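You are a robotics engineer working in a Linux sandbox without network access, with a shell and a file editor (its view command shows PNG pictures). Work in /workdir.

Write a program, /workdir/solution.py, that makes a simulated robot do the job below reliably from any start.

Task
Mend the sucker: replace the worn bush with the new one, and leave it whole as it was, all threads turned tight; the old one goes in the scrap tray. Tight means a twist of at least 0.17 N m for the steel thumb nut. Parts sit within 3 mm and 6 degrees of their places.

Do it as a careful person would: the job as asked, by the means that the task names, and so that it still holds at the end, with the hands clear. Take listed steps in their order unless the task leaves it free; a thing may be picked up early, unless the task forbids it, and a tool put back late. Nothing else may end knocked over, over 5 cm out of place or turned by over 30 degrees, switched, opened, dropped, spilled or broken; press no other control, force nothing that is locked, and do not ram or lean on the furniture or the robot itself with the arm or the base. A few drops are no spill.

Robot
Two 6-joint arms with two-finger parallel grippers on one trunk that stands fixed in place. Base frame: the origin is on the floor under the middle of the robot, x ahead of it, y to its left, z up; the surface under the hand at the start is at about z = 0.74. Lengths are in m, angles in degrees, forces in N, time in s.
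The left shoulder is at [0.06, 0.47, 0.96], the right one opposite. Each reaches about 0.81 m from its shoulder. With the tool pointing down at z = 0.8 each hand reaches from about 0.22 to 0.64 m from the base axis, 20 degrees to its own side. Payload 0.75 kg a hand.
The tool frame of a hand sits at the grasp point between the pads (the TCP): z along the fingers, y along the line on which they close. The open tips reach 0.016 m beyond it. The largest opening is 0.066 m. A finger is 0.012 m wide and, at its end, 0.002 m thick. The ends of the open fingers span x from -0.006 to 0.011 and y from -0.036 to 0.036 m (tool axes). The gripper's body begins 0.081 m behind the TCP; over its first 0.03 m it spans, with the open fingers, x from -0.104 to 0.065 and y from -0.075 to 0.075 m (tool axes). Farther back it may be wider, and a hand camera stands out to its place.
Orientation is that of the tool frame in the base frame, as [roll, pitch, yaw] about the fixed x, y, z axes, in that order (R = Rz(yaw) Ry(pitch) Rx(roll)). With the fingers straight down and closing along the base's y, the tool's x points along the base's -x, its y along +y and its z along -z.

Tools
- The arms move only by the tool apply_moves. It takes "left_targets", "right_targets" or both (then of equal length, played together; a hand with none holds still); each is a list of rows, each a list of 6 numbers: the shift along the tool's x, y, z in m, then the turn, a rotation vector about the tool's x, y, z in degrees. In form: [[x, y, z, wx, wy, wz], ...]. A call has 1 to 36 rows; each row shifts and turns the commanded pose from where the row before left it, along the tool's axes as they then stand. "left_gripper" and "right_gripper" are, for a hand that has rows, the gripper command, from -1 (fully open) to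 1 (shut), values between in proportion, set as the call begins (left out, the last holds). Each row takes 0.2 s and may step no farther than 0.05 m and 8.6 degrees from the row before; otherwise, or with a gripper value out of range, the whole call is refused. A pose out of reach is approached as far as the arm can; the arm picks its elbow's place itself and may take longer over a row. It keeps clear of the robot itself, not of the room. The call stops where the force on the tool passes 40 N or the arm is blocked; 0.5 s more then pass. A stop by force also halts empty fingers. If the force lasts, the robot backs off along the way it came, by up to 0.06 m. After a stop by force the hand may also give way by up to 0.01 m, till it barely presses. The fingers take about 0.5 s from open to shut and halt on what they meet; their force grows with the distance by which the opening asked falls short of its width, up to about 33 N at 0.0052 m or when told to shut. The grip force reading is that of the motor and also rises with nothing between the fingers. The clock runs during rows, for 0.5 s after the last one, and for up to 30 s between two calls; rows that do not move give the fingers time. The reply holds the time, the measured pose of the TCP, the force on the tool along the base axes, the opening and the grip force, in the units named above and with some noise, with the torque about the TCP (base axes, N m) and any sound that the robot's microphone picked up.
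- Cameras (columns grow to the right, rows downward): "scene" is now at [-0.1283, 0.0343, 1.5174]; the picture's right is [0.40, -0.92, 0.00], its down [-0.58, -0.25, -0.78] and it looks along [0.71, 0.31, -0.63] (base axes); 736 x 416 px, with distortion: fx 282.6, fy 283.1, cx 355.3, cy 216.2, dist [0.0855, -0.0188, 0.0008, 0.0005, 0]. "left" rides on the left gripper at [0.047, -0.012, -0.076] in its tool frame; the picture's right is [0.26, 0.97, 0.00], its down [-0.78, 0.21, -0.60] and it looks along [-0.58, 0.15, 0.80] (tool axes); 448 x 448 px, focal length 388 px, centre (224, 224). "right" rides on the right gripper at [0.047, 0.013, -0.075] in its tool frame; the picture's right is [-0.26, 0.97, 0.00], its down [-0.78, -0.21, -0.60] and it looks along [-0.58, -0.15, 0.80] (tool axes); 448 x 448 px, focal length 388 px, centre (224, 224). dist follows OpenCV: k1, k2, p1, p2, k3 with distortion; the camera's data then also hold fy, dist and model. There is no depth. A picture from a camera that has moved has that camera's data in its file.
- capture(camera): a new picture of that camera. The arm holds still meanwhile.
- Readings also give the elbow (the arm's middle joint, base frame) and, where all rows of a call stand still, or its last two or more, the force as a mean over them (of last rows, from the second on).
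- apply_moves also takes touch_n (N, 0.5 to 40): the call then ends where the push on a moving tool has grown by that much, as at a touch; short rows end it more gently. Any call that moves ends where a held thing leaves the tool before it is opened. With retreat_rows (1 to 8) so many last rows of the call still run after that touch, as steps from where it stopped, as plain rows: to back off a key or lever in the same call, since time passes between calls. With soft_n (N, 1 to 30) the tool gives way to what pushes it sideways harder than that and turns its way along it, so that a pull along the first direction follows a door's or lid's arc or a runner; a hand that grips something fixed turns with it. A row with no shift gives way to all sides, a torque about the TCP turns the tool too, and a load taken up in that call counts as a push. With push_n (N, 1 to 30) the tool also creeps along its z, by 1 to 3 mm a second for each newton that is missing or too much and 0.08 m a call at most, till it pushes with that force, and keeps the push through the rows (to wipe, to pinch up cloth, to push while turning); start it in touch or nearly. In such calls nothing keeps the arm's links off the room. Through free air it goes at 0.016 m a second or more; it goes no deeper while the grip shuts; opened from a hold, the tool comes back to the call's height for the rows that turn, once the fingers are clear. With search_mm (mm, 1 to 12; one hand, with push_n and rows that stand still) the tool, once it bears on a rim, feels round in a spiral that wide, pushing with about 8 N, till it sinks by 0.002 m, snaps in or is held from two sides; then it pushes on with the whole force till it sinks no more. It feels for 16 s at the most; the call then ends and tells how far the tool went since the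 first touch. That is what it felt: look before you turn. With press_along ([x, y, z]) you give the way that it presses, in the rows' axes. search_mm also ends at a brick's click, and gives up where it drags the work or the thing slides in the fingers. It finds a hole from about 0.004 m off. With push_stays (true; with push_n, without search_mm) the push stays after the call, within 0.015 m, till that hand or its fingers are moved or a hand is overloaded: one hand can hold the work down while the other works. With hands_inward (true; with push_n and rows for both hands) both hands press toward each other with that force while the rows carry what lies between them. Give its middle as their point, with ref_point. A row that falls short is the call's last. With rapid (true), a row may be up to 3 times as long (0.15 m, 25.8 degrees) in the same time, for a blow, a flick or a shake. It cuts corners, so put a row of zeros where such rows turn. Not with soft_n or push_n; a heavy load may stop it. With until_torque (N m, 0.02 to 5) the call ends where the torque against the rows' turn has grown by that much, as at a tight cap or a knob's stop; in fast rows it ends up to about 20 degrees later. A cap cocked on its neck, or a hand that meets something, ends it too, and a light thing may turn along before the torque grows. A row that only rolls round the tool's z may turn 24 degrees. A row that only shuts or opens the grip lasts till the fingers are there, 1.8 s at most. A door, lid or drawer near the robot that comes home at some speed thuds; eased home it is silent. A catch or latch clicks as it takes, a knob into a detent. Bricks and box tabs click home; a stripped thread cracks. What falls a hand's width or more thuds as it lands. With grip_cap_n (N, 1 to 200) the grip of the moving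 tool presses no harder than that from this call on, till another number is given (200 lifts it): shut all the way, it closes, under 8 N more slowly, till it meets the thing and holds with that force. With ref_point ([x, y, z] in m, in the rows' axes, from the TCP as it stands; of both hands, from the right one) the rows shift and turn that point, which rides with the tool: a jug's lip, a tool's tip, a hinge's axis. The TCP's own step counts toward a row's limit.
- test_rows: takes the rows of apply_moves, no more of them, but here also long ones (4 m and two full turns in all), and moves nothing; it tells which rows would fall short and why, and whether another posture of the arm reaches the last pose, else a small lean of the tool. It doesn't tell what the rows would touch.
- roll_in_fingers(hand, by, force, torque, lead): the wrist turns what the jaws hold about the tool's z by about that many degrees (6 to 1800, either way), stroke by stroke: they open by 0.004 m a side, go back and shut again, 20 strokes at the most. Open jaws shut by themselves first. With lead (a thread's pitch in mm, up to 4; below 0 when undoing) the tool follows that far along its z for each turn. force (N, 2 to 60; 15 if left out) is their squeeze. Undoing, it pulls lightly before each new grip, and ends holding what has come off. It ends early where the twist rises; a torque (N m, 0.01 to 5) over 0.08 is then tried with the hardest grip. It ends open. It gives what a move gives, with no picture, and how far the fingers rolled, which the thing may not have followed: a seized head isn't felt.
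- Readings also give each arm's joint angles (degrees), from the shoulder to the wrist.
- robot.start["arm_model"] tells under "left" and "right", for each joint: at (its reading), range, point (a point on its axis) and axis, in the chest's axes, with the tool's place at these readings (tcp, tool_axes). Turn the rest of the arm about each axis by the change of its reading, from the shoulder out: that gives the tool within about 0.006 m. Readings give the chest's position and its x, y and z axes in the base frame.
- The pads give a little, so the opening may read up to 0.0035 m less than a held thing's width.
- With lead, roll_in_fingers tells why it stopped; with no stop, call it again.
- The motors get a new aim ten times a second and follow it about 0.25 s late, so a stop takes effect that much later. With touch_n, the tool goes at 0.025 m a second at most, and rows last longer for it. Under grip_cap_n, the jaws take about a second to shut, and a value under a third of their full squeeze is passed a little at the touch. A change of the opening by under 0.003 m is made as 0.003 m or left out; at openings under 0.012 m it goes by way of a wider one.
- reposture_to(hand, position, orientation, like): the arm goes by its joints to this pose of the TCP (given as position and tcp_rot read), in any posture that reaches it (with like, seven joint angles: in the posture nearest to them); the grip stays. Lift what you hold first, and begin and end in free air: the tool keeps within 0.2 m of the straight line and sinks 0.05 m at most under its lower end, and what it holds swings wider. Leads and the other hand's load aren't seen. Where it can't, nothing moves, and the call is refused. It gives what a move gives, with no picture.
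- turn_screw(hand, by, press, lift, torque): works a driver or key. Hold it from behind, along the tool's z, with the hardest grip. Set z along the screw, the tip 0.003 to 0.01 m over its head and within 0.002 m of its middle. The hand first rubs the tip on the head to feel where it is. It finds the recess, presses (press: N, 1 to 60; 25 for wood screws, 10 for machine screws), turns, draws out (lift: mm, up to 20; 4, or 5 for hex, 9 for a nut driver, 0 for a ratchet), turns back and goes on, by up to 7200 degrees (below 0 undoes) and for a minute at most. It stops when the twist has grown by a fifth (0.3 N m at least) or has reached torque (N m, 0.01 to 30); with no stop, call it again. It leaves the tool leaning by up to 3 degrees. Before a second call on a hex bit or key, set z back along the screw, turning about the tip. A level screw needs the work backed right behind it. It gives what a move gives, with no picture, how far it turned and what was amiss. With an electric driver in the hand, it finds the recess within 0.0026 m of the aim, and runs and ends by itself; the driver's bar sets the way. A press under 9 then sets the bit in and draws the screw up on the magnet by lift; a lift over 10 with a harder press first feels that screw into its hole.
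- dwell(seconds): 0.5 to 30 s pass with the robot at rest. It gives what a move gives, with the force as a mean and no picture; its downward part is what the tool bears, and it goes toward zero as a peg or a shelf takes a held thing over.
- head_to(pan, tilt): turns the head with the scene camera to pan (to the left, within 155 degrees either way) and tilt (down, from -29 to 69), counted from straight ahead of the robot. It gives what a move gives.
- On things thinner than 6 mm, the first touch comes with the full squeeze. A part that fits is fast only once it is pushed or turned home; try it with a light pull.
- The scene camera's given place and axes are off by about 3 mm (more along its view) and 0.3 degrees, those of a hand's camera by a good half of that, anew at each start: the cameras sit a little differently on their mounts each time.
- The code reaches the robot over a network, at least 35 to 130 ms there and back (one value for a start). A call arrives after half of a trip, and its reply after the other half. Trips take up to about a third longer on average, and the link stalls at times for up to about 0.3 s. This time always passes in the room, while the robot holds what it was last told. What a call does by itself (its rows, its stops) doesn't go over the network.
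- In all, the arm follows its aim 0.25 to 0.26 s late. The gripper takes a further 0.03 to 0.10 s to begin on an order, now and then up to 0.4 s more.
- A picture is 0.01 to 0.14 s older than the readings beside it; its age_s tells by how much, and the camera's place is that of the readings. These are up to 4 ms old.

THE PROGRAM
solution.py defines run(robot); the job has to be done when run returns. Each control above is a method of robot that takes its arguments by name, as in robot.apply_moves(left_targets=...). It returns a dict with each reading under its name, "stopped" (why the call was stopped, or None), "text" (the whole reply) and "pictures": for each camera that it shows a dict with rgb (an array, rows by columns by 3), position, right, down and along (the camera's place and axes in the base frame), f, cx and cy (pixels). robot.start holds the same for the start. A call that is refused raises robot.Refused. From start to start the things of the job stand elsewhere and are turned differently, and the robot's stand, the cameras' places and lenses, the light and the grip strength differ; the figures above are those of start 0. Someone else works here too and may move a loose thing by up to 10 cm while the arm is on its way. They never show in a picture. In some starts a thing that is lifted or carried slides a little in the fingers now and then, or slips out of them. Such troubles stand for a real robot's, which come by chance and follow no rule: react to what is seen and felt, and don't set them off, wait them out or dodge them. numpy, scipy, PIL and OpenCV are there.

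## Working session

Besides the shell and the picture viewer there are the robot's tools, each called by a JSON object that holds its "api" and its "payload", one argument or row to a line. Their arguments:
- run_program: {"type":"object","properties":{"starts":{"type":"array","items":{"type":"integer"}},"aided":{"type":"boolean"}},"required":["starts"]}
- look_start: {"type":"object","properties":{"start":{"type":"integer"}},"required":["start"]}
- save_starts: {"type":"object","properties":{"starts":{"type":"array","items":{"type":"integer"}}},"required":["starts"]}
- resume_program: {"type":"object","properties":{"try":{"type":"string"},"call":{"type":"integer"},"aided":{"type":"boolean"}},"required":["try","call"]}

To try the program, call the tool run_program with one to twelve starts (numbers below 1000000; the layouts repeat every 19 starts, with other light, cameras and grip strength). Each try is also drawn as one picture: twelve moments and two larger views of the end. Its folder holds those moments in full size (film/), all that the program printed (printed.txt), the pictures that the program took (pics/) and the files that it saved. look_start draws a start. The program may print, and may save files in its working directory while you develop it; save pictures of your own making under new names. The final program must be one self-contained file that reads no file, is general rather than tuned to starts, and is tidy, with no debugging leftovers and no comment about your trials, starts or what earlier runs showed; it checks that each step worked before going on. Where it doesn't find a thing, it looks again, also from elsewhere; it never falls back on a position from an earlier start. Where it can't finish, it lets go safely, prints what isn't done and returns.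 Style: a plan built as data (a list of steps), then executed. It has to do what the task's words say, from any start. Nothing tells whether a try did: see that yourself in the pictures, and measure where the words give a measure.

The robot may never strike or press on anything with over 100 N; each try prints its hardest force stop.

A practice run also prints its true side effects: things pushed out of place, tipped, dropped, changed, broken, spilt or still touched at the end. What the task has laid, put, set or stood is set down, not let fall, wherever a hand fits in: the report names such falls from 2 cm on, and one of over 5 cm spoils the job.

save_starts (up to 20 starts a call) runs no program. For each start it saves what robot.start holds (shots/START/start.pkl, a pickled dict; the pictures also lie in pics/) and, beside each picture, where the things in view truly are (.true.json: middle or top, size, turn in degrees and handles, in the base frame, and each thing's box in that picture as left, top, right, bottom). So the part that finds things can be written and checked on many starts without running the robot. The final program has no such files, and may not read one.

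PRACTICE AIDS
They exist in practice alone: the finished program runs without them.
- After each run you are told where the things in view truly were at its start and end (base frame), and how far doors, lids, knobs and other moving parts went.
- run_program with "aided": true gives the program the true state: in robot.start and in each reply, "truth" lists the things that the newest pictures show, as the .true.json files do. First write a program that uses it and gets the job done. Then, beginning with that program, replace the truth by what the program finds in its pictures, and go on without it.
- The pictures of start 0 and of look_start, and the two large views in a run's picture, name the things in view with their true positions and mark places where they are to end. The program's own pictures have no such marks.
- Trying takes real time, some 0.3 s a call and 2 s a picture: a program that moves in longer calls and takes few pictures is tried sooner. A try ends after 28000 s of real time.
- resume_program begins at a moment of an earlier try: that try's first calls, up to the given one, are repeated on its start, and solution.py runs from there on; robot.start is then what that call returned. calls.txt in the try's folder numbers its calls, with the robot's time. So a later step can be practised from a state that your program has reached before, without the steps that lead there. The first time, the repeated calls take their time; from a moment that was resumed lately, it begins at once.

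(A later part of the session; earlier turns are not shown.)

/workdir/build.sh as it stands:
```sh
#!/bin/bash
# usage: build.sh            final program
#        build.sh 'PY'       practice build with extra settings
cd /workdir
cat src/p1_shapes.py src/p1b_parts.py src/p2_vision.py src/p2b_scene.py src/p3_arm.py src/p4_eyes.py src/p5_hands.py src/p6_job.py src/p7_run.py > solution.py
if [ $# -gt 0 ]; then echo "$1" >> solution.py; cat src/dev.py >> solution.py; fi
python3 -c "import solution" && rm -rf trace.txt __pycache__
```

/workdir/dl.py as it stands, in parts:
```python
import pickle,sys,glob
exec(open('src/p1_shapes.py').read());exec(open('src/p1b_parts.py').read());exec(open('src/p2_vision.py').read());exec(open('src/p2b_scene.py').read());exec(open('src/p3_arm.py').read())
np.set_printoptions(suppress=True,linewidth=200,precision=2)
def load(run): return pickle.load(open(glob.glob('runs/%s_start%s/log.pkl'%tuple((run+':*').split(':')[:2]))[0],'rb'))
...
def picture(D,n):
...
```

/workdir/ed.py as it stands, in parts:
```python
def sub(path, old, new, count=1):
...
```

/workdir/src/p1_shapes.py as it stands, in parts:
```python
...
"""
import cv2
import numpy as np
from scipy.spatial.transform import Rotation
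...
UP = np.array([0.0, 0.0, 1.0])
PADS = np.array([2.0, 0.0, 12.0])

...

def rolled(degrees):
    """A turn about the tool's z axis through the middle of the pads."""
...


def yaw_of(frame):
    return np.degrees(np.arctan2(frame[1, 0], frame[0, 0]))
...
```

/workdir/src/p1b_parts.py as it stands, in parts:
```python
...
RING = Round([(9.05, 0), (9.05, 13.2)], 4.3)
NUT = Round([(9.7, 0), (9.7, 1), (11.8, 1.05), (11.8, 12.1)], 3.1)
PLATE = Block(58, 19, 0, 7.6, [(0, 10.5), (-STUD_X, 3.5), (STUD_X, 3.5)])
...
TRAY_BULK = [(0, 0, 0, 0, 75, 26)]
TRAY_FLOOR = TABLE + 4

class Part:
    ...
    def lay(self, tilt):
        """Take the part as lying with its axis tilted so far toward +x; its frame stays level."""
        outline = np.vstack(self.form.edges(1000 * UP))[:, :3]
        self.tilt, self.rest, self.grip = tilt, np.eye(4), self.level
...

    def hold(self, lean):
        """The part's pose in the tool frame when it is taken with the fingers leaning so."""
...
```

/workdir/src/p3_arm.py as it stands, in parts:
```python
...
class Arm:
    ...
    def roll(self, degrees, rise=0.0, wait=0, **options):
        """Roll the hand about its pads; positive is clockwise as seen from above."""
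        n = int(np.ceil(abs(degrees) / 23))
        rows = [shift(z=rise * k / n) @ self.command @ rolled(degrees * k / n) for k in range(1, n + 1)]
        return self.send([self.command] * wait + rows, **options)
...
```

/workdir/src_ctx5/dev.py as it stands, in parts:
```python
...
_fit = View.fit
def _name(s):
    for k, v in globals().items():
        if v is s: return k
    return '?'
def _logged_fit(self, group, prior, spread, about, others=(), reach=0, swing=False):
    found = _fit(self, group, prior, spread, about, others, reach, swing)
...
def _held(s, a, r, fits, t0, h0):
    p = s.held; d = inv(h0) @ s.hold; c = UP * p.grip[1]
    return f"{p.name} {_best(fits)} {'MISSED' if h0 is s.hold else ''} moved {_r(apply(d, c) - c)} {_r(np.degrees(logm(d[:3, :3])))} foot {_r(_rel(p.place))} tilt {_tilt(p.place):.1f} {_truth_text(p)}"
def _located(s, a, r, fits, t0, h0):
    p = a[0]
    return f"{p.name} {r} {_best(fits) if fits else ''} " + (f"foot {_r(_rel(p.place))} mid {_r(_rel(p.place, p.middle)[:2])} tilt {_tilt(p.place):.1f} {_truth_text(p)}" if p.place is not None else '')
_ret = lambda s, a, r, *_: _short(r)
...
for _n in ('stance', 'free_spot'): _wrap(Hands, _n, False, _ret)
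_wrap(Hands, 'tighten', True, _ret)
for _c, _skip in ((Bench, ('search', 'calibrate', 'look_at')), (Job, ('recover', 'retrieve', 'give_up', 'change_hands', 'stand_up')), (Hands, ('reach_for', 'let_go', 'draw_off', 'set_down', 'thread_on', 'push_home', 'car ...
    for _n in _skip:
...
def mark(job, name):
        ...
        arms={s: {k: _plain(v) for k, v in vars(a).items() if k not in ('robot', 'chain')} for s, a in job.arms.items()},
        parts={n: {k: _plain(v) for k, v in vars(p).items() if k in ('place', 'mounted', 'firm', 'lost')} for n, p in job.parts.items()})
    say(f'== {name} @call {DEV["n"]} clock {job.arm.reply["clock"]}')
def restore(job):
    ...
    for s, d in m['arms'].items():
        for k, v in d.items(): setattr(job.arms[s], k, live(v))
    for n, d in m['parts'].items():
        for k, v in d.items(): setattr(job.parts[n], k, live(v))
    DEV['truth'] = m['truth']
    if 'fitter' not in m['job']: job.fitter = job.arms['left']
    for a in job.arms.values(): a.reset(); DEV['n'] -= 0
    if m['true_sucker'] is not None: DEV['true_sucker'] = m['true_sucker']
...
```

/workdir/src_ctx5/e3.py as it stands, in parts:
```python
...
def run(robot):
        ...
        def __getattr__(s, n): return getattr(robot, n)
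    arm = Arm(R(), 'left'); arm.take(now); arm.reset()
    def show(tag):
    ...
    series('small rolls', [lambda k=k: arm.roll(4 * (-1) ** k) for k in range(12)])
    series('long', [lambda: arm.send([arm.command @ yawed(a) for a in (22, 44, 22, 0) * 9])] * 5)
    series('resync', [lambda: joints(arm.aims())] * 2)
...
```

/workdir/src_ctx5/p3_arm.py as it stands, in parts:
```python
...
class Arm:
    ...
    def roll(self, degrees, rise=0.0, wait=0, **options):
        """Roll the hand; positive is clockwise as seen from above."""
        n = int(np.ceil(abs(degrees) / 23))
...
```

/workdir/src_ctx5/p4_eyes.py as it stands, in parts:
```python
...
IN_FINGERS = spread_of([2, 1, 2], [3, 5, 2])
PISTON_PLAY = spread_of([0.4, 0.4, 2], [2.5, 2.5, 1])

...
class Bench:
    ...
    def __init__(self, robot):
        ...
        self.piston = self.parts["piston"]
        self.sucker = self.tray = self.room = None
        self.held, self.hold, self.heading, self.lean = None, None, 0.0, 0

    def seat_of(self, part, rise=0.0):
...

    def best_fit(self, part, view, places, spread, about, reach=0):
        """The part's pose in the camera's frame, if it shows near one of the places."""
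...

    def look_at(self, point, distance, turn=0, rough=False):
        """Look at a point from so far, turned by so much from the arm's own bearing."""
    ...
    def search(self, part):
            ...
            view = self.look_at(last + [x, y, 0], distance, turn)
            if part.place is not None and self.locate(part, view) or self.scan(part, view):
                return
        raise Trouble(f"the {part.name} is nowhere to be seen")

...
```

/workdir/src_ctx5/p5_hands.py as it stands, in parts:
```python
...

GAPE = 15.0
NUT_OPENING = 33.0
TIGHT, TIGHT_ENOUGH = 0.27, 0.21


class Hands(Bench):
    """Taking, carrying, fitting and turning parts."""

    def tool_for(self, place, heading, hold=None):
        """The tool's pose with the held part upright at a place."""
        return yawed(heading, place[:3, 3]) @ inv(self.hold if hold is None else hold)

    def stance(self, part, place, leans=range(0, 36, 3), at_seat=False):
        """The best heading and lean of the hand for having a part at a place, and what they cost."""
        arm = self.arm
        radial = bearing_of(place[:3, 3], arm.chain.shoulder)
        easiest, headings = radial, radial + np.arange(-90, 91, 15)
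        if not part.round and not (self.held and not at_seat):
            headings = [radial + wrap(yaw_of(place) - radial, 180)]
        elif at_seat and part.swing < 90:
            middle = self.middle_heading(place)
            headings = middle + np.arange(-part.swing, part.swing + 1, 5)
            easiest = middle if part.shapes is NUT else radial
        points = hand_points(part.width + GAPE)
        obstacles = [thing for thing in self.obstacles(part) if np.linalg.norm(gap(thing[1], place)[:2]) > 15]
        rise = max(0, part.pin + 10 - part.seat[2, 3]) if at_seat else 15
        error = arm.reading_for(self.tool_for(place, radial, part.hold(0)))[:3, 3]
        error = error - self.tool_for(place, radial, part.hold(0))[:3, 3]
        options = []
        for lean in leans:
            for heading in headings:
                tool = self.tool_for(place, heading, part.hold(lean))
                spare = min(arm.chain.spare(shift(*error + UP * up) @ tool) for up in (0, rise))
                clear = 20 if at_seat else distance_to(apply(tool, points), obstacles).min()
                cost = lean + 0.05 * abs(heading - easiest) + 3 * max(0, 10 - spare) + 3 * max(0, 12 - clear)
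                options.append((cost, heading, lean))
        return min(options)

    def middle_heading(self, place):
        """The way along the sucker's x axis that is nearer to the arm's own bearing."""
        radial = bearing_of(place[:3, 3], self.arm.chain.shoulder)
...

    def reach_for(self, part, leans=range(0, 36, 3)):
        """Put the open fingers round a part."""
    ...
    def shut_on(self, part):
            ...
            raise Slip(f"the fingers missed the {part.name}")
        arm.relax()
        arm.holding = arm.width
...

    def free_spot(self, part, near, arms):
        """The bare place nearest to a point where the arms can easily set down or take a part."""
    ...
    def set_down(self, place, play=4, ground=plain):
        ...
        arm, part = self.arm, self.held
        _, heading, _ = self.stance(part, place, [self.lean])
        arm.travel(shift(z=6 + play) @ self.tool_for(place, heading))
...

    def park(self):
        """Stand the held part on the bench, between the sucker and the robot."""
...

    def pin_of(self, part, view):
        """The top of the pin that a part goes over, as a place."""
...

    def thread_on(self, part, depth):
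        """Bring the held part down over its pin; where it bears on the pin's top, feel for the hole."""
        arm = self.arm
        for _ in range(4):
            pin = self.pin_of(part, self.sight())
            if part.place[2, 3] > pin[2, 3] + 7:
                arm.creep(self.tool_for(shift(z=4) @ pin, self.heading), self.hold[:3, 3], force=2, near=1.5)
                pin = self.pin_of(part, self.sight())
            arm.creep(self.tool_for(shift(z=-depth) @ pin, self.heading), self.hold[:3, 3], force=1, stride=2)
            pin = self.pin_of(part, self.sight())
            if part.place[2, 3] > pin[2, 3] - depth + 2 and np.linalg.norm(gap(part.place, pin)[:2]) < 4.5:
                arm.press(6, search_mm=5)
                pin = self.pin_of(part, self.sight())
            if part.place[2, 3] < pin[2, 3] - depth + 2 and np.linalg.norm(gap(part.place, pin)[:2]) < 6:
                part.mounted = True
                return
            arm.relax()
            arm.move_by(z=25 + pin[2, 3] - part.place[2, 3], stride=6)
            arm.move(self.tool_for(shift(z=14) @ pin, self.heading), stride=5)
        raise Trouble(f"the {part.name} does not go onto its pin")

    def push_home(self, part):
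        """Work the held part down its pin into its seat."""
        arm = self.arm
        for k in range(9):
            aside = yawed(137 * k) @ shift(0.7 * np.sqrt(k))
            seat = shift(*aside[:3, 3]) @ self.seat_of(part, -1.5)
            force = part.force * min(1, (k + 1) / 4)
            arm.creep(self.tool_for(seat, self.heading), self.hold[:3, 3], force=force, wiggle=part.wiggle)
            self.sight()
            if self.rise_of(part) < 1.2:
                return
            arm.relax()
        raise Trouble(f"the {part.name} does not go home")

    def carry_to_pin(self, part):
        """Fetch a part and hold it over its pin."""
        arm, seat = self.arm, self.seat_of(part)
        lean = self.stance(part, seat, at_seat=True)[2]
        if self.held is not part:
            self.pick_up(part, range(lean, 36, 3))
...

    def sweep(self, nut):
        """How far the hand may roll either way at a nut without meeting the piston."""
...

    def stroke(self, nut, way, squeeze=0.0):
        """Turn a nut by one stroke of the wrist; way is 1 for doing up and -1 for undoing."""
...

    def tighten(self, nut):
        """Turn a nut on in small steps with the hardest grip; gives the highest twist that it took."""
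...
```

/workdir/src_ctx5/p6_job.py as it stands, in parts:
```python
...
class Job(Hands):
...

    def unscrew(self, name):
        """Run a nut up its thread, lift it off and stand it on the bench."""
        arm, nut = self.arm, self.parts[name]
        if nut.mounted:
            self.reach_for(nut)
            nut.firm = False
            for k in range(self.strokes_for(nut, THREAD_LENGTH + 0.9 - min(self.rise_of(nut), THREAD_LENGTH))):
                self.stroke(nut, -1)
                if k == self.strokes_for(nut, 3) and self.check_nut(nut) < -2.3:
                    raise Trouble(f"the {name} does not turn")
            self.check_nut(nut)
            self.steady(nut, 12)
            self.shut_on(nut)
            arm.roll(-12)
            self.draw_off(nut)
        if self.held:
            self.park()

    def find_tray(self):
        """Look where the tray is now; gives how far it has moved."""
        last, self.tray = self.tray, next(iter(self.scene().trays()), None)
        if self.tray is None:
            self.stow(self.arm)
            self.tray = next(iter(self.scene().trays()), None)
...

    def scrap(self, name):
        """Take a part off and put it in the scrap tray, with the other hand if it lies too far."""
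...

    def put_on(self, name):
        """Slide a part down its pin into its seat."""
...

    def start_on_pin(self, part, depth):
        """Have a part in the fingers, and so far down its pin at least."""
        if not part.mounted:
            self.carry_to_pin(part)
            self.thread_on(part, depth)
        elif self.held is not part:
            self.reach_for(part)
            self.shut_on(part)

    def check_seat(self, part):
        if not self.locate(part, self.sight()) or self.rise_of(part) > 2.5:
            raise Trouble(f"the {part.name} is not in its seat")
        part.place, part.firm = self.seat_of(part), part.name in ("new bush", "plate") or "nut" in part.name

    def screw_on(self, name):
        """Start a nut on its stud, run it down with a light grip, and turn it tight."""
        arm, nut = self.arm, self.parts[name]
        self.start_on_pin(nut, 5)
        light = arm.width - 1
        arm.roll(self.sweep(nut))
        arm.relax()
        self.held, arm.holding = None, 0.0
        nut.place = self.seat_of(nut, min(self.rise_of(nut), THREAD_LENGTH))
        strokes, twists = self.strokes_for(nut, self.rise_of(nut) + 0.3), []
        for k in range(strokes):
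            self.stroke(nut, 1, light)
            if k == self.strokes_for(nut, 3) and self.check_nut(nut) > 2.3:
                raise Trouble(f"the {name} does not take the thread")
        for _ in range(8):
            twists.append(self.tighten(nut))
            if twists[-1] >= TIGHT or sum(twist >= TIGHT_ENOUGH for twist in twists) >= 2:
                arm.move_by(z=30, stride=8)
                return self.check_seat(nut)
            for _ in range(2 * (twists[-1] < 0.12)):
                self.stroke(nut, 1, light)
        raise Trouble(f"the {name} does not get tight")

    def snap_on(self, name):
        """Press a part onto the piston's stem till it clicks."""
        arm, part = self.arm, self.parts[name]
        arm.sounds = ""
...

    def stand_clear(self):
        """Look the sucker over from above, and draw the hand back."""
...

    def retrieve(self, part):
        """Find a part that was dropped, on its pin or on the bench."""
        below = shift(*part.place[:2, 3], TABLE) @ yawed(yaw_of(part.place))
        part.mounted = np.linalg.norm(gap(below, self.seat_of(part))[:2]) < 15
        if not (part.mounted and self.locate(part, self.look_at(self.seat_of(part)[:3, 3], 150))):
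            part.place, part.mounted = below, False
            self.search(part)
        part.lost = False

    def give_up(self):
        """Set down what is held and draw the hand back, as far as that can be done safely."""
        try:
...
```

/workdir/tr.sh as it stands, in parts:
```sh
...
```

```bash
cd /workdir && cat > e7.py <<'E'
from ed import *
S1='p1_shapes.py'
cut(S1,'def rolled(','def yaw_of(','')
sub(A,' @ rolled(',' @ yawed(',9)
sub(A,'Roll the hand about its pads;','Roll the hand;')

# ---- eyes
sub(E4,'''        self.sucker = self.tray = self.room = None
''','''        self.sucker = self.tray = self.room = None
        self.decoys = []
''')
cut(E4,'    def best_fit(','    def look_at(','''    def best_fit(self, part, view, places, spread, about, reach=0, least=0.35):
        """The best fit of a part near any of the places, if it shows there."""
        solids = self.solids(view, part)
        fits = [view.fit([(part.shapes, np.eye(4))], inv(view.camera) @ place, spread, about, solids, reach)
                for place in places]
        for found in sorted(fits, key=lambda fit: -fit.merit):
            if found.score > least and not view.lacks(apply(found.frame, part.face()), part.colour, solids):
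                return found
        return None

    def see_held(self, view):
        """Find how the held part sits in the fingers."""
        part = self.held
        found = self.best_fit(part, view, [self.arm.tool @ self.hold], IN_FINGERS, UP * part.grip, 16)
        if found:
            self.hold = self.arm.mount @ found.frame
            self.lean = np.degrees(np.arctan2(self.hold[2, 0], -self.hold[2, 2]))
        part.place = self.arm.tool @ self.hold

    def locate(self, part, view):
        """Find a part on its pin or near its last known place on the bench."""
        if part is self.piston:
            places = [part.place] + [self.seat_of(part, rise) for rise in (0, 4, 8, 12)]
            found = self.best_fit(part, view, places, PISTON_PLAY, UP * 10)
        elif part.mounted:
            places = [part.place] + [self.seat_of(part, rise) for rise in (0, 3, 6, 9)]
            found = self.best_fit(part, view, places, ON_PIN, part.middle)
            found = found or self.best_fit(part, view, places[1:], ON_PIN, part.middle, 16)
        else:
            found = self.best_fit(part, view, [upright(part.place)], ON_BENCH, part.middle, 24)
        if found:
            part.place = view.camera @ found.frame
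        return found is not None

    def likely_places(self, part, view):
        """The bare places on the bench at which a part's edges match the picture best."""
        shoulder, height, found = self.arm.chain.shoulder, TABLE + part.height / 2, []
        for point in view.ground_points(height, 48):
            if np.linalg.norm((point - shoulder)[:2]) > ARM_LENGTH:
                continue
            for turn in [0] if part.round else range(-90, 90, 12):
                place = yawed(bearing_of(point, shoulder) + turn, [*point[:2], TABLE])
                frame = inv(view.camera) @ place
                edges = view.edges([(part.shapes, np.eye(4))], frame)
                if len(edges) > 30:
                    merit, by = view.best_shift(edges[::1 + len(edges) // 150], frame, 26)
                    place[:2, 3] = view.ground_at(view.project(apply(frame, part.middle)) + by, height)[:2]
                    found.append((merit, place))
        taken = [thing for thing in self.obstacles(part) if thing[0] is not TRAY_BULK] + self.decoys
        found.sort(key=lambda pair: -pair[0])
        return [place for _, place in found if distance_to(place[None, :3, 3], taken)[0] > 4][:8]

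    def scan(self, part, view):
        """Search a whole picture for a part that stands or lies on the bench."""
        best, tilt = None, part.tilt
        for trial in part.tilts:
            part.lay(trial)
            found = self.best_fit(part, view, self.likely_places(part, view), ON_BENCH, part.middle, least=0.45)
            if found and (best is None or found.merit > best.merit):
                best, tilt = found, trial
        part.lay(tilt)
        if best:
            part.place, part.mounted = view.camera @ best.frame, False
        return best is not None

''')
sub(E4,'''PISTON_PLAY =''','''ARM_LENGTH = 760.0
PISTON_PLAY =''')
sub(E4,'''            if part.place is not None and self.locate(part, view) or self.scan(part, view):
                return
''','''            if part.mounted and self.locate(part, view) or self.scan(part, view):
                part.lost, part.doubtful = False, not part.mounted
                return
''')

# ---- hands
cut(H,'GAPE = 15.0','    def middle_heading','''GAPE = 15.0
NUT_OPENING, LIGHT_GRIP = 33.0, 21.2
TIGHT, TIGHT_ENOUGH = 0.27, 0.21
LEAN_BACK, LEAN_AHEAD = -35, 40


def leans_from(least):
    return np.arange(least, LEAN_AHEAD, 3)


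class Hands(Bench):
    """Taking, carrying, fitting and turning parts."""

    def tool_for(self, place, heading, hold=None):
        """The tool's pose with the held part level at a place."""
        return yawed(heading, place[:3, 3]) @ inv(self.hold if hold is None else hold)

    def stance(self, part, place, leans=leans_from(0), at_seat=False):
        """The best heading and lean of the hand for having a part at a place; earlier leans are preferred.

        A well bent arm is the steadier, so the hand leans out to spare the arm some of its reach.
        """
        arm = self.arm
        radial = bearing_of(place[:3, 3], arm.chain.shoulder)
        easiest, headings = radial, radial + np.arange(-90, 91, 15)
        if not part.round and not (self.held and not at_seat):
            headings = [yaw_of(place) if part.tilt else radial + wrap(yaw_of(place) - radial, 180)]
        elif at_seat and part.swing < 90:
            middle = self.middle_heading(place)
            headings = middle + np.arange(-part.swing, part.swing + 1, 5)
            easiest = middle if part.form is NUT else radial
        points = hand_points(part.width + GAPE)
        obstacles = [thing for thing in self.obstacles(part) if np.linalg.norm(gap(thing[1], place)[:2]) > 15]
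        rise, ease = (max(0, part.pin + 10 - part.seat[2, 3]), 35) if at_seat else (15, 20)
        sample = self.tool_for(place, radial, part.hold(0))
        error = arm.reading_for(sample) @ inv(sample)
        options = []
        for lean in leans:
            for heading in headings:
                tool = self.tool_for(place, heading, part.hold(lean))
                spare = min(arm.chain.spare(error @ shift(z=up) @ tool) for up in (0, rise))
                clear = 20 if at_seat else distance_to(apply(tool, points), obstacles).min()
                cost = abs(lean - leans[0]) + 0.05 * abs(heading - easiest) + 4 * max(0, 12 - clear)
                cost += 0.6 * max(0, ease - spare) + 3 * max(0, 12 - spare)
                options.append((cost + 1.2 * max(0, lean - 12) * (at_seat and part.form is NUT), heading, lean))
        return min(options)[1:]

''')
cut(H,'    def reach_for(','    def free_spot(','''    def reach_for(self, part, least_lean=0):
        """Put the open fingers round a part; a fallen one is taken so that it can be turned toward upright."""
        arm = self.arm
        for _ in range(5):
            leans = np.arange(LEAN_BACK, LEAN_AHEAD + 1, 5)[::np.sign(part.tilt)] if part.tilt else leans_from(least_lean)
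            heading, lean = self.stance(part, part.place, leans, part.mounted)
            hold, planned, tilt = part.hold(lean), part.place, part.tilt
            above = max(30, part.height - part.grip + 18, part.pin - part.seat[2, 3] if part.mounted else 0)
            arm.travel(shift(z=above) @ self.grasp(part, heading, hold), opening=part.width + GAPE)
            view = self.sight()
            seen = not part.doubtful and self.locate(part, view) or not part.mounted and self.scan(part, view)
            if not seen:
                self.decoys += [(DECOY_BULK, part.place)] * part.doubtful
                self.search(part)
                continue
            step = gap(part.place, planned)
            if part.tilt != tilt or np.hypot(*step[:2]) > 12 or tilt and not part.round and abs(step[5]) > 0.5:
                continue
            part.doubtful = False
            miss = arm.miss(shift(z=7) @ self.grasp(part, heading, hold), PADS)
            aside = shift(*miss[:2], -4) @ arm.command
            arm.send(arm.straight(arm.command, aside, 15) + arm.straight(aside, shift(*miss) @ arm.command, 8))
            if self.locate(part, self.sight()):
                tool = self.grasp(part, heading, hold)
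                if arm.creep(tool, force=3, near=1) < 2.5:
                    arm.settle(tool)
                    self.hold, self.heading, self.lean = hold, heading, lean
                    return
        raise Trouble(f"the fingers could not be put round the {part.name}")

    def grasp(self, part, heading, hold):
        """The tool's pose for taking a part where it is now."""
        if not part.round:
            heading += wrap(yaw_of(part.place) - heading, 180)
        return self.tool_for(shift(*apply(part.place, UP * part.grip) - UP * part.grip), heading, hold)

    def shut_on(self, part):
        arm = self.arm
        arm.grip(0)
        if not part.waist - 4.5 < arm.width < part.width + 1.5:
            arm.grip(part.width + GAPE)
            part.doubtful = not part.mounted
            raise Trouble(f"the fingers missed the {part.name}")
        arm.relax()
        self.hold = shift(*(inv(arm.tool) @ part.place)[:3, 3] * [1, 0, 1]) @ pose(self.hold[:3, :3])
        self.held, arm.holding, part.firm = part, True, False

    def release(self):
        """Count the held part as standing by itself from now on."""
        self.arm.relax()
        self.held.place, self.held, self.arm.holding = self.arm.tool @ self.hold, None, False

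    def let_go(self, above=30):
        """Open the fingers and draw them up."""
        opening = self.held.width + GAPE
        self.release()
        self.arm.grip(opening)
        self.arm.move_by(z=above, stride=8)

    def pick_up(self, part, least_lean=0):
        self.reach_for(part, least_lean)
        self.shut_on(part)
        if not part.mounted:
            self.arm.move_by(z=25, stride=8)
        elif not self.draw_off(part):
            raise Trouble(f"the {part.name} does not come off")

    def draw_off(self, part):
        """Lift the held part off its pin; if it does not come, leave it as it was."""
        arm, start = self.arm, self.arm.tool
        top = TABLE + part.pin
        if part.pin == PISTON_TOP:
            top = max(top + 9, apply(self.piston.place, UP * self.piston.height)[2])
        end = shift(z=top + 4 - part.place[2, 3]) @ start
        part.mounted = arm.creep(end, force=part.force, stride=4, wiggle=part.wiggle, near=2) > 4
        if part.mounted:
            arm.creep(start, force=1, near=1.5)
        return not part.mounted

    def fetch(self, part, least_lean, most_lean=LEAN_AHEAD):
        """Have a part upright in the fingers, with their lean within bounds."""
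        for _ in range(8):
            if self.held is not part:
                self.pick_up(part, least_lean)
            self.sight()
            if not part.tilt and least_lean - 5 < self.lean <= most_lean:
                return
            self.park()
        raise Trouble(f"the {part.name} cannot be taken the right way")

''')
sub(H,'_, heading, _ = self.stance(part, place, [self.lean])','heading, _ = self.stance(part, place, [self.lean])')
cut(H,'    def park(','    def pin_of(','''    def turn_over(self, part):
        """Take the fallen part in the fingers as turned toward upright, by as much as the hand can lean."""
        turn = np.clip(part.tilt, LEAN_BACK - self.lean, LEAN_AHEAD - self.lean)
        if abs(turn) > 50:
            lying = self.hold @ part.rest
            part.lay(part.tilt - turn)
            self.hold, self.lean = lying @ inv(part.rest), self.lean + turn

    def park(self):
        """Put the held part on the bench, between the sucker and the robot."""
        part, fallen = self.held, bool(self.held.tilt)
        self.turn_over(part)
        toward = yawed(bearing_of(self.arm.chain.shoulder, self.sucker[:3, 3]), self.sucker[:3, 3])
        self.set_down(self.free_spot(part, apply(toward, np.array([165 if fallen else 125, 0, 0])), [self.arm]))
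        part.lay(min(part.tilts, key=lambda tilt: abs(tilt - part.tilt)))
        part.doubtful = fallen and not part.tilt
        if not self.locate(part, self.sight()):
            self.search(part)

''')
cut(H,'    def thread_on(','    def sweep(','''    def thread_on(self, part, depth):
        """Bring the held part down over its pin; where it bears on the pin's top, feel for the hole."""
        arm = self.arm
        for attempt in range(5):
            pin = self.pin_of(part, self.sight())
            if part.place[2, 3] > pin[2, 3] + 7:
                arm.creep(self.tool_for(shift(z=4) @ pin, self.heading), self.hold[:3, 3], force=2, near=1.5)
                pin = self.pin_of(part, self.sight())
            if part.place[2, 3] > pin[2, 3] + 1:
                arm.settle(self.tool_for(pin, self.heading), self.hold[:3, 3], level=1.2)
            arm.creep(self.tool_for(shift(z=-depth - 2) @ pin, self.heading), self.hold[:3, 3], force=1.5, stride=2)
            pin = self.pin_of(part, self.sight())
            if attempt and part.place[2, 3] > pin[2, 3] - depth + 2 and np.hypot(*gap(part.place, pin)[:2]) < 4.5:
                arm.press(6, search_mm=5)
                pin = self.pin_of(part, self.sight())
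            if part.place[2, 3] < pin[2, 3] - depth + 2 and np.hypot(*gap(part.place, pin)[:2]) < 6:
                part.mounted = part.form is not NUT or self.takes_thread(part)
                if part.mounted:
                    return
            arm.relax()
            arm.move_by(z=25 + pin[2, 3] - part.place[2, 3], stride=6)
            self.sight()
            if self.lean < self.stance(part, self.seat_of(part), at_seat=True)[1] - 6:
                break
            arm.move(self.tool_for(shift(z=14) @ pin, self.heading), stride=5)
        raise Trouble(f"the {part.name} does not go onto its pin")

    def takes_thread(self, nut):
        """Give the held nut a first turn, and try with a light pull whether it is fast."""
        arm = self.arm
        arm.roll(self.sweep(nut))
        start = arm.tool
        fast = arm.creep(shift(z=5) @ start, force=2.5, stride=2.5, near=1.5) > 2.5
        nut.place = arm.tool @ self.hold
        return fast

    def push_home(self, part):
        """Work the held part down its pin into its seat."""
        arm = self.arm
        for k in range(9):
            aside = yawed(137 * k) @ shift(0.7 * np.sqrt(k))
            seat = shift(*aside[:3, 3]) @ self.seat_of(part, -2)
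            force, before = part.force * min(1, (k + 1) / 4), arm.tool[2, 3]
            arm.creep(self.tool_for(seat, self.heading), self.hold[:3, 3], force=force, wiggle=part.wiggle)
            self.sight()
            stuck = k > 3 and arm.tool[2, 3] > before - 0.6
            if self.rise_of(part) < (3.5 if stuck else 1.2):
                return
            arm.relax()
        raise Trouble(f"the {part.name} does not go home")

    def carry_to_pin(self, part):
        """Fetch a part and hold it over its pin."""
        seat = self.seat_of(part)
        lean = self.stance(Part.standing(part), seat, at_seat=True)[1]
        self.fetch(part, lean, lean + 10)
        self.heading = self.stance(part, seat, [self.lean], at_seat=True)[0]
        top = PISTON_TOP + self.rise_of(self.piston) if part.pin == PISTON_TOP or not part.round else part.pin
        self.arm.travel(self.tool_for(self.seat_of(part, top + 14 - part.seat[2, 3]), self.heading))

''')
sub(H,'Part.standing(part)','part.standing()')
sub(P,'''    def hold(self, lean):''','''    def standing(self):
        """A copy of the part as it is when upright."""
        other = copy.copy(self)
        other.lay(0)
        return other

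    def hold(self, lean):''')
sub(S1,'import cv2\n','import copy\n\nimport cv2\n')
sub(P,'TRAY_FLOOR =','DECOY_BULK = [(0, 0, 0, 0, 5, 10)]\nTRAY_FLOOR =')
cut(H,'    def stroke(','    def tighten(','''    def stroke(self, nut, start, end, opening):
        """Turn a nut by one roll of the wrist; gives how far the hand rose meanwhile."""
        self.steady(nut, start)
        height, rise = self.arm.tool[2, 3], self.rise_of(nut) - THREAD_PITCH * (end - start) / 360
        self.arm.roll(end - start, wait=2, opening=opening)
        nut.place = self.seat_of(nut, np.clip(rise, 0, THREAD_LENGTH))
        return self.arm.tool[2, 3] - height

    def strokes_for(self, nut, length):
        return int(np.ceil(max(0, length) / THREAD_PITCH * 180 / self.sweep(nut)))

''')

# ---- job
sub(J,'arm.reset()','arm.relax()',9)
cut(J,'    def unscrew(','    def find_tray(','''    def unscrew(self, name):
        """Run a nut up its thread, lift it off and stand it on the bench."""
        nut = self.parts[name]
        if nut.mounted:
            self.reach_for(nut)
            nut.place = self.seat_of(nut, 0 if nut.firm else np.clip(self.rise_of(nut), 0, THREAD_LENGTH))
            nut.firm, sweep = False, self.sweep(nut)
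            hard, light, last = (20, -20, 0), (sweep, -sweep, LIGHT_GRIP), (sweep, 0, LIGHT_GRIP)
            strokes = [hard] * 2 + [light] * self.strokes_for(nut, THREAD_LENGTH - self.rise_of(nut)) + [last]
            for stroke in strokes + ([light] * 3 + [last]) * 3:
                lifted = self.stroke(nut, *stroke) > 2 and self.rise_of(nut) > THREAD_LENGTH - 2
                if lifted or stroke is last:
                    self.shut_on(nut)
                    if self.draw_off(nut):
                        break
                    self.release()
                    nut.place = self.seat_of(nut, np.clip(self.rise_of(nut), 0, THREAD_LENGTH))
            else:
                raise Trouble(f"the {name} does not come off its thread")
        if self.held:
            self.park()

''')
cut(J,'    def scrap(','    def put_on(','''    def in_tray(self, part):
        return self.held is not part and np.hypot(*gap(part.place, self.tray)[:2]) < 45

    def scrap(self, name):
        """Take a part off and put it in the scrap tray, with the other hand if that lies too far."""
        part = self.parts[name]
        if self.tray is None:
            self.find_tray()
        if not self.in_tray(part) and self.stance(part.standing(), self.tray)[1] > 15 and self.arm is self.fitter:
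            self.fetch(part, 0)
            between = (self.sucker[:3, 3] + self.tray[:3, 3]) / 2
            self.set_down(self.free_spot(part, between, self.arms.values()))
            self.change_hands()
            self.calibrate()
        if not self.in_tray(part):
            self.fetch(part, self.stance(part.standing(), self.tray)[1])
            for _ in range(3):
                heading, _ = self.stance(part, self.tray, [self.lean])
                self.arm.travel(self.tool_for(shift(z=140) @ self.tray, heading))
                if self.find_tray() < 15:
                    break
            self.set_down(shift(z=TRAY_FLOOR - TABLE) @ self.tray, 10, red)
            if not self.locate(part, self.sight()):
                part.lost = True
                raise Trouble(f"the {name} is not to be seen in the tray")
        if self.arm is not self.fitter:
            self.change_hands()

''')
cut(J,'    def start_on_pin(','    def stand_clear(','''    def start_on_pin(self, part, depth):
        """Have a part in the fingers, and so far down its pin at least."""
        if not part.mounted:
            self.carry_to_pin(part)
            self.thread_on(part, depth)
        elif self.held is not part:
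            self.reach_for(part)
            self.shut_on(part)

    def check_seat(self, part):
        if not self.locate(part, self.sight()) or self.rise_of(part) > 3.5:
            raise Trouble(f"the {part.name} is not in its seat")
        part.place, part.firm = self.seat_of(part), part.form in (BUSH, PLATE, NUT)

    def screw_on(self, name):
        """Start a nut on its stud, run it down with a light grip, and turn it tight."""
        nut, fresh = self.parts[name], not self.parts[name].mounted
        self.start_on_pin(nut, 4.6)
        self.release()
        nut.place = self.seat_of(nut, THREAD_LENGTH if fresh else np.clip(self.rise_of(nut), 0, THREAD_LENGTH))
        sweep, strokes, twists = self.sweep(nut), self.strokes_for(nut, self.rise_of(nut) + 0.2), []
        for _ in range(8):
            for _ in range(strokes):
                self.stroke(nut, -sweep, sweep, LIGHT_GRIP)
            twists.append(self.tighten(nut))
            if twists[-1] >= TIGHT or sum(twist >= TIGHT_ENOUGH for twist in twists) >= 2:
                self.arm.move_by(z=30, stride=8)
                return self.check_seat(nut)
            strokes = 3 * (twists[-1] < 0.12)
        raise Trouble(f"the {name} does not get tight")

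    def snap_on(self, name):
        """Set a part on the piston's stem, and press it down with the fingertips till it snaps."""
        arm, part = self.arm, self.parts[name]
        if not part.mounted:
            arm.sounds = ""
            self.start_on_pin(part, 4)
            self.let_go()
        for force in (18, 24, 30):
            if "snap" not in arm.sounds:
                self.press_on(part, force)
        if "snap" not in arm.sounds:
            raise Trouble(f"the {name} does not snap on")
        self.check_seat(part)

''')
sub(H,'''    def carry_to_pin(''','''    def press_on(self, part, force):
        """Press on the middle of a part on its pin with the shut fingertips."""
        arm = self.arm
        heading, lean = self.stance(part, part.place, at_seat=True)
        hold = inv(pose(leaning(lean), UP * part.form.mouth - leaning(lean) @ TIPS))
        arm.travel(shift(z=30) @ self.tool_for(part.place, heading, hold), opening=part.width + GAPE)
        if not self.locate(part, self.sight()):
            part.lost = True
            raise Trouble(f"the {part.name} is not on its pin")
        tool = self.tool_for(shift(*apply(part.place, UP * part.form.mouth) - UP * part.form.mouth), heading, hold)
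        arm.grip(0)
        arm.creep(shift(z=9) @ tool, TIPS, force=2, near=2)
        arm.settle(tool, TIPS, level=1.2)
        arm.creep(shift(z=-3) @ tool, TIPS, force=4)
        arm.press(force, 15)
        arm.move_by(z=35, stride=8)
        arm.grip(part.width + GAPE)

    def carry_to_pin(''')
sub(S1,'PADS = np.array([2.0, 0.0, 12.0])','PADS, TIPS = np.array([2.0, 0.0, 12.0]), np.array([2.9, 0.0, 16.0])')
cut(J,'    def retrieve(','    def give_up(','''    def retrieve(self, part):
        """Find a part that was dropped, on its pin or on the bench."""
        below = shift(*part.place[:2, 3], TABLE) @ yawed(yaw_of(part.place))
        part.mounted = np.hypot(*gap(below, self.seat_of(part))[:2]) < 15
        part.lay(0)
        if not (part.mounted and self.locate(part, self.look_at(self.seat_of(part)[:3, 3], 150))):
            part.place, part.mounted = below, False
            self.search(part)
        part.lost = False

''')
sub('dev.py','p.grip[1]','p.grip'); sub('dev.py','a.reset()','a.relax()')
sub('dev.py',"if k in ('place', 'mounted', 'firm', 'lost')","if k in ('place', 'mounted', 'firm', 'lost', 'doubtful', 'tilt')")
sub('dev.py',"""        for k, v in d.items(): setattr(job.parts[n], k, live(v))
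""","""        for k, v in d.items(): setattr(job.parts[n], k, live(v))
        job.parts[n].lay(job.parts[n].tilt)
""")
sub('dev.py',"        for k, v in d.items(): setattr(job.arms[s], k, live(v))\n","        for k, v in d.items(): setattr(job.arms[s], k, live(v))\n        job.arms[s].holding = bool(job.arms[s].holding)\n")
sub('dev.py',"""def _name(s):
""","""def _name(s):
    if isinstance(s[0], Laid): return (_name0(s[0].shape), s[0].frame)
    return _name0(s)
def _name0(s):
""")
sub('dev.py',"'thread_on', 'push_home', 'carry_to_pin'","'thread_on', 'push_home', 'carry_to_pin', 'press_on', 'park'")
sub('dev.py',"_wrap(Hands, 'tighten', True, _ret)","for _n in ('tighten', 'takes_thread'): _wrap(Hands, _n, True, _ret)\n_wrap(Hands, 'stroke', False, lambda s, a, r, *_: f'{a[1]:.0f} {a[2]:.0f} rose {r:.1f} rise {s.rise_of(a[0]):.1f}')")
sub('dev.py','''    return f"{p.name} {r} {_best(fits) if fits else ''} "''','''    return f"{p.name} {r} {'REST %d' % p.tilt if p.tilt else ''} {_best(fits) if fits else ''} "''')
E
python3 e7.py && ./build.sh && grep -n "stance(" src/p[5-7]*.py | cut -c1-150; cat rf.py dl.py
```

```text
src/p5_hands.py:22:    def stance(self, part, place, leans=leans_from(0), at_seat=False):
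src/p5_hands.py:62:            heading, lean = self.stance(part, part.place, leans, part.mounted)
src/p5_hands.py:161:        heading, _ = self.stance(part, place, [self.lean])
src/p5_hands.py:220:            if self.lean < self.stance(part, self.seat_of(part), at_seat=True)[1] - 6:
src/p5_hands.py:252:        heading, lean = self.stance(part, part.place, at_seat=True)
src/p5_hands.py:270:        lean = self.stance(part.standing(), seat, at_seat=True)[1]
src/p5_hands.py:272:        self.heading = self.stance(part, seat, [self.lean], at_seat=True)[0]
src/p6_job.py:119:        if not self.in_tray(part) and self.stance(part.standing(), self.tray)[1] > 15 and self.arm is self.fitter:
src/p6_job.py:126:            self.fetch(part, self.stance(part.standing(), self.tray)[1])
src/p6_job.py:128:                heading, _ = self.stance(part, self.tray, [self.lean])
from dl import *
def G(l): return [(globals()[n],p) for n,p in l]
def refit(D,f,**k):
    v=View(picture(D,f['n']));v.hidden=np.unpackbits(f['hidden']).reshape(448,448);v.camera=f['camera']
    a=dict(prior=f['prior'],spread=f['spread'],about=f['about'],others=G(f['others']),reach=f['reach'],swing=f['swing']);a.update(k)
    return v,v.fit(G(f['group']),**a)
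def tile(v,f,r,S=2,half=None):
    im=cv2.resize(v.rgb[...,::-1].copy(),None,fx=S,fy=S,interpolation=cv2.INTER_CUBIC)
    E=v.edges(G(f['group']),r.frame,G(f['others']))
    if len(E):
        P,uv,n=v.across(E,r.frame);off,st=v.steps_across(uv,n,2);w=(st*np.exp(-.5*(off/.7)**2)).max(1)
        for (x,y),k in zip(uv,w): cv2.circle(im,(int((x+.5)*S),int((y+.5)*S)),1,(0,255,0) if k>.4 else (0,0,255),-1)
        if half:
            c=np.clip(uv.mean(0),half,448-half).astype(int)*S;im=im[c[1]-half*S:c[1]+half*S,c[0]-half*S:c[0]+half*S]
    elif half: im=im[:2*half*S,:2*half*S]
    im=im.copy();cv2.putText(im,f"{f['n']} {f['group'][0][0]} {r.score:.2f}/{r.count}",(3,14),0,.5,(0,255,255));return im
def sheet(ims,cols,out='v/a.png'):
    while len(ims)%cols: ims.append(0*ims[0])
    cv2.imwrite(out,np.vstack([np.hstack(ims[i:i+cols]) for i in range(0,len(ims),cols)]))
def best(D,n,name):
    return max([f for f in D['fits'] if f['n']==n and f['group'][0][0]==name],key=lambda f:f['score']*np.sqrt(f['count']))
if __name__=='__main__':
    D=load(sys.argv[1]);ims=[]
    for a in sys.argv[3:]:
        n,name=a.split(':');f=best(D,int(n),name);v,r=refit(D,f);h=int(sys.argv[2]);ims.append(tile(v,f,r,3 if 0<h<80 else 2 if h else 1,h))
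    sheet(ims,min(len(ims),4 if 0<h<90 else 3))
import pickle,sys,glob
exec(open('src/p1_shapes.py').read());exec(open('src/p1b_parts.py').read());exec(open('src/p2_vision.py').read());exec(open('src/p2b_scene.py').read());exec(open('src/p3_arm.py').read())
np.set_printoptions(suppress=True,linewidth=200,precision=2)
def load(run): return pickle.load(open(glob.glob('runs/%s_start%s/log.pkl'%tuple((run+':*').split(':')[:2]))[0],'rb'))
def extra(reply): return ' | '.join(l for l in reply['text'].split('\n') if not l.startswith(('left_','right_','chest','head','clock','left joints','right joints')))
def rd(r,s='left'): return pose(Rotation.from_euler('xyz',r[s+'_tcp_rot'],degrees=True).as_matrix(),1000*np.array(r[s+'_position']))
def dump(run,a,b):
    D=load(run);c=rd(D['start']);ch=Chain(D['start'],'left')
    for n,name,kw,r in D['log']:
        c0=c
        for row in kw.get('left_targets',[]): c=c@pose(expm(np.radians(row[3:])),1000*np.array(row[:3]))
        if a<=n<=b and 'left_position' in r:
            q=ch.inverse(rd(r),np.radians(r['left_joint angles'])[JOINTS])
            print(n,name[:5],len(kw.get('left_targets',[])),'dcmd',np.round(c[:3,3]-c0[:3,3],1),'read',rd(r)[:3,3],'lag',np.round(np.degrees(q-ch.inverse(c,q)),1),'F',r['left_ft_force'],r['left_gripper_width'],extra(r)[:150])
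def picture(D,n):
    p=[p for k,c,p in D['pics'] if k==n][0]
    return {**p,'rgb':cv2.imdecode(p['rgb'],1)}
```

```bash
cd /workdir && sed -i 's/for attempt in range(5):/for k in range(5):/; s/if attempt and part.place/if k and part.place/' src/p5_hands.py && ./build.sh && ./tr.sh 029:13 612 700 | cut -c1-140 | head -50; ./tr.sh 028:0 640 700 | cut -c1-140 | head -20
```

```text
612 < sight 0.50/186 corr [1.1 0.1 0.7] [0 0 -0]
612 < locate second nut True 0.49/113 foot [45.2 0.4 68.7] mid [45.3 0.4] tilt 0.5 | true [45 0] foot 68 tilt 0
612 == 12 @call 612 clock 896.9
612 ##### screw_on first nut
612 > carry_to_pin first nut
612 < stance (0.00,-90.94,0)
612 > reach_for first nut 
612 < stance (0.00,-21.72,0)
614 < sight 0.60/212 corr [0 0 0.2] [0 0 0]
614 < locate first nut True 0.69/112 foot [-102 -166.3 -0.8] mid [-101.9 -166.3] tilt 0.8 | true [-102 -167] foot 0 tilt 0
616 < sight 0.77/67 corr [-0.1 0 -0.1] [0 0 -0]
616 < locate first nut True 0.51/112 foot [-101.8 -166.4 -0.7] mid [-101.7 -166.5] tilt 0.6 | true [-102 -167] foot 0 tilt 0
617 < creep -1.26
621 < see_held first nut 0.43/72 moved [0.8 0.3 -0.4] [0.9 -2.2 -0] foot [-102.9 -168.3 12.1] tilt 1.4 | true [-102 -169] foot 14 tilt 1
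621 < sight 0.65/69 corr [0.1 0.1 0.2] [0 0 0]
621 < stance (0.00,-90.94,0)
622 ! apply_moves HEARD thud stopped in row 8 (left hand): the held thing left the tool; the commanded pose is now the measured one None Non
623 < carry_to_pin RAISED Slip the part has left the fingers
623 STEP RAISED the part has left the fingers
623 > recover
626 > retrieve first nut
626 > search first nut
628 < sight 0.64/1028 corr [0.4 -0.5 0.9] [0.1 0.1 -0]
628 < locate first nut False 0.03/115 foot [-95 -151.4 0] mid [-95 -151.4] tilt 0.0 | true [-96 -184] foot 0 tilt 180
628 < scan first nut True 0.75/114 foot [-96.2 -183.5 -2.1] mid [-96.2 -183.5] tilt 0.3 | true [-96 -184] foot 0 tilt 180
628 ##### screw_on first nut
628 > carry_to_pin first nut
628 < stance (0.00,-90.94,0)
628 > reach_for first nut 
628 < stance (0.00,-23.38,0)
630 < sight 0.65/239 corr [-0.3 0.2 -0.1] [0 0.1 0]
630 < locate first nut True 0.60/112 foot [-96.3 -183.9 -2] mid [-96.3 -183.9] tilt 0.6 | true [-96 -184] foot 0 tilt 180
632 < sight 0.87/48 corr [-0.2 -0.1 -0.4] [0 0.1 -0]
632 < locate first nut True 0.43/112 foot [-96.2 -184.2 -1.5] mid [-96.2 -184.2] tilt 0.5 | true [-96 -184] foot 0 tilt 180
638 < see_held first nut 0.39/73 moved [0.5 0.3 -0.5] [1.6 -0.2 -0] foot [-98.1 -186.4 16.5] tilt 1.6 | true [-98 -186] foot 18 tilt 179
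638 < sight 0.71/80 corr [0.1 0 0.3] [0 -0.1 0]
638 < stance (0.00,-90.94,0)
639 > thread_on first nut 5
640 < see_held first nut 0.57/72 moved [0.2 0 -0.3] [0.2 -0.5 -0] foot [-43.6 0.3 91.5] tilt 0.4 | true [-45 0] foot 93 tilt 178
640 < sight 0.54/511 corr [1.2 -0.4 -0.2] [0.3 0.1 -0.2]
641 < creep -3.40
642 < see_held first nut 0.55/74 moved [0.4 -0.2 -0.7] [-1.1 0.3 -0] foot [-45.9 -5.3 78.8] tilt 2.6 | true [-47 -6] foot 81 tilt 177
642 < sight 0.55/489 corr [0 0.1 0.3] [0 0 0.1]
649 < creep 1.44
650 < see_held first nut 0.60/73 moved [-0.1 0 0.1] [-0.3 -1.3 -0] foot [-44.8 -2.2 75.4] tilt 1.3 | true [-46 -3] foot 78 tilt 179
650 < sight 0.52/448 corr [-0.1 -0.1 0.2] [0 0 0]
680 < sight 0.55/492 corr [0.3 0.2 0.1] [0 -0.1 0.1]
680 < locate first nut False 0.14/111 foot [-45 0 70.9] mid [-45 -0] tilt 0.0 | true [45 0] foot 68 tilt 0
680 STEP RAISED the first nut is not on its stud
680 > recover
641 == 12 @call 641 clock 828.0
641 ##### screw_on first nut
641 > carry_to_pin first nut
641 < stance (0.00,-44.61,0)
641 > reach_for first nut 
641 < stance (0.00,-38.58,0)
643 < locate first nut True 0.74/112 foot [-47.5 -116.5 -0.5] mid [-47.6 -116.5] tilt 0.8 | true [-47 -117] foot 0 tilt 0
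645 < locate first nut True 0.61/112 foot [-47.4 -116.6 0.3] mid [-47.4 -116.6] tilt 0.6 | true [-47 -117] foot 0 tilt 0
647 < creep -1.79
648 < settle None
652 < see_held first nut 0.61/68 moved [-0.3 0.3 -0.6] [1.3 -2.1 0] foot [-51.5 -115.9 16.8] tilt 1.7 | true [-52 -117] foot 17 tilt 1
652 < stance (0.00,-44.61,0)
654 < carry_to_pin RAISED Slip the part has left the fingers
654 STEP RAISED the part has left the fingers
654 Traceback (most recent call last):
```

```bash
cd /workdir && sed -i 's/^def G(l): .*/def G(l): return [(globals()[n] if isinstance(n,str) and isinstance(globals()[n],list) else [globals()[n]] if isinstance(n,str) else [Laid(globals()[n[0]],n[1])],p) for n,p in l]/; s/f\[.group.\]\[0\]\[0\]==name/name in (f["group"][0][0],f["group"][0][0][0])/' rf.py && sed -i "s/{f\['group'\]\[0\]\[0\]} //" rf.py && cat > t21.py <<'E'
import sys,time,pickle,glob
from dl import picture,load
from solution import *
np.set_printoptions(suppress=True,precision=2,linewidth=200)
def setup(D,mark):
    class R: start=D['start']
    job=Job(R); m=D['marks'][mark]
    job.sucker=m['job']['sucker']; job.tray=m['job']['tray']
    for n,d in m['parts'].items():
        for k,v in d.items(): setattr(job.parts[n],k,v)
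    return job
def view_at(D,n):
    f=[f for f in D['fits'] if f['n']==n][-1]
    v=View(picture(D,n));v.hidden=np.unpackbits(f['hidden']).reshape(448,448);v.camera=f['camera'];return v
if __name__=='__main__':
    D=load(sys.argv[1]); job=setup(D,int(sys.argv[2])); part=job.parts[sys.argv[3]]
    for n in map(int,sys.argv[4:]):
        v=view_at(D,n); t=time.time(); out=[]
        for tilt in part.tilts:
            part.lay(tilt)
            f=job.best_fit(part,v,job.likely_places(part,v),ON_BENCH,part.middle,least=0.2)
            if f: out.append(f'{tilt}: {f.score:.2f}/{f.count}={f.merit:.1f} {np.round(apply(inv(job.sucker)@v.camera@f.frame,np.zeros(3)))}')
        print(n,round(time.time()-t),' | '.join(out))
E
python3 t21.py 029:13 12 "first nut" 614 616 628 630 632
```

```text
614 4 0: 0.68/115=7.3 [-102. -167.   -0.] | 90: 0.22/158=2.8 [-107. -163.    0.] | -180: 0.36/195=5.0 [-102. -166.    0.]
616 4 0: 0.52/113=5.5 [-102. -167.   -0.] | -90: 0.20/111=2.1 [-63. -72.   1.] | -180: 0.29/189=3.9 [-102. -167.    0.]
628 4 0: 0.74/117=8.0 [ -96. -184.   -2.] | 90: 0.77/37=4.7 [-36.  90.   1.] | -90: 0.44/129=5.0 [-103. -188.   -1.] | -180: 0.59/196=8.2 [ -96. -184.   -1.]
630 4 0: 0.62/115=6.7 [ -96. -184.   -1.] | 90: 0.22/134=2.5 [-92. -15.  -1.] | -90: 0.38/115=4.1 [-80. -20.   0.] | -180: 0.51/196=7.1 [ -96. -184.   -0.]
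632 4 0: 0.48/113=5.1 [ -96. -184.   -1.] | 90: 0.23/129=2.6 [ -44. -131.   -0.] | -90: 0.26/122=2.9 [ -95. -188.   -1.] | -180: 0.47/188=6.4 [ -96. -184.    0.]/workdir/solution.py:133: RuntimeWarning: divide by zero encountered in scalar divide
  k = (r0 + (r1 - r0) * (eye[2] - z0) / (z1 - z0)) / away
```

```bash
cd /workdir && python3 - <<'E'
from ed import *
sub(P,'NUT = Round([(9.7, 0), (9.7, 1), (11.8, 1.05), (11.8, 12.1)], 3.1)','NUT = Round([(9.7, 0), (11.8, 1), (11.8, 12.1)], 3.1)')
sub(P,'self.form.edges(1000 * UP)','self.form.edges(np.array([50.0, 0, 1000]))')
E
./build.sh; python3 t21.py 029:13 12 "first nut" 614 616 628 630 632; python3 - <<'E'
import sys; sys.path.insert(0,'/workdir')
from t21 import *
D=load('029:13');ims=[]
for n in (614,616,630,632):
    v=view_at(D,n); f=[f for f in D['fits'] if f['n']==n and f['group'][0][0]=='NUT']; f=max(f,key=lambda f:f['score'])
    c=v.project(apply(f['frame'],UP*6)).astype(int); im=np.pad(v.rgb,((60,60),(60,60),(0,0)))[c[1]:c[1]+120,c[0]:c[0]+120,::-1]
    ims.append(cv2.resize(im,None,fx=3,fy=3,interpolation=cv2.INTER_CUBIC))
cv2.imwrite('v/a.png',np.hstack(ims))
E
```

```text
614 3 0: 0.67/115=7.2 [-102. -167.   -0.] | 90: 0.29/133=3.3 [-106. -167.    0.] | -90: 0.34/131=3.9 [-84. -25.  -1.] | -180: 0.46/155=5.7 [-102. -166.    0.]
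616 3 0: 0.52/113=5.5 [-102. -167.   -1.] | 90: 0.20/144=2.4 [-39. -72.   0.] | -90: 0.21/111=2.2 [-63. -72.   1.] | -180: 0.35/154=4.4 [-102. -167.    0.]
628 3 0: 0.74/117=8.0 [ -96. -184.   -2.] | 90: 0.45/147=5.4 [-102. -186.   -0.] | -90: 0.44/128=5.0 [-103. -188.   -1.] | -180: 0.65/156=8.1 [ -96. -184.   -1.]
630 3 0: 0.63/115=6.7 [ -96. -184.   -1.] | 90: 0.27/146=3.3 [ -96. -188.   -2.] | -90: 0.40/115=4.3 [-80. -20.   0.] | -180: 0.56/155=7.0 [ -96. -184.   -0.]
632 3 0: 0.48/113=5.1 [ -96. -184.   -1.] | 90: 0.23/141=2.8 [ -96. -188.   -1.] | -90: 0.27/117=2.9 [ -95. -189.    0.] | -180: 0.48/154=6.0 [ -96. -184.   -0.]
```

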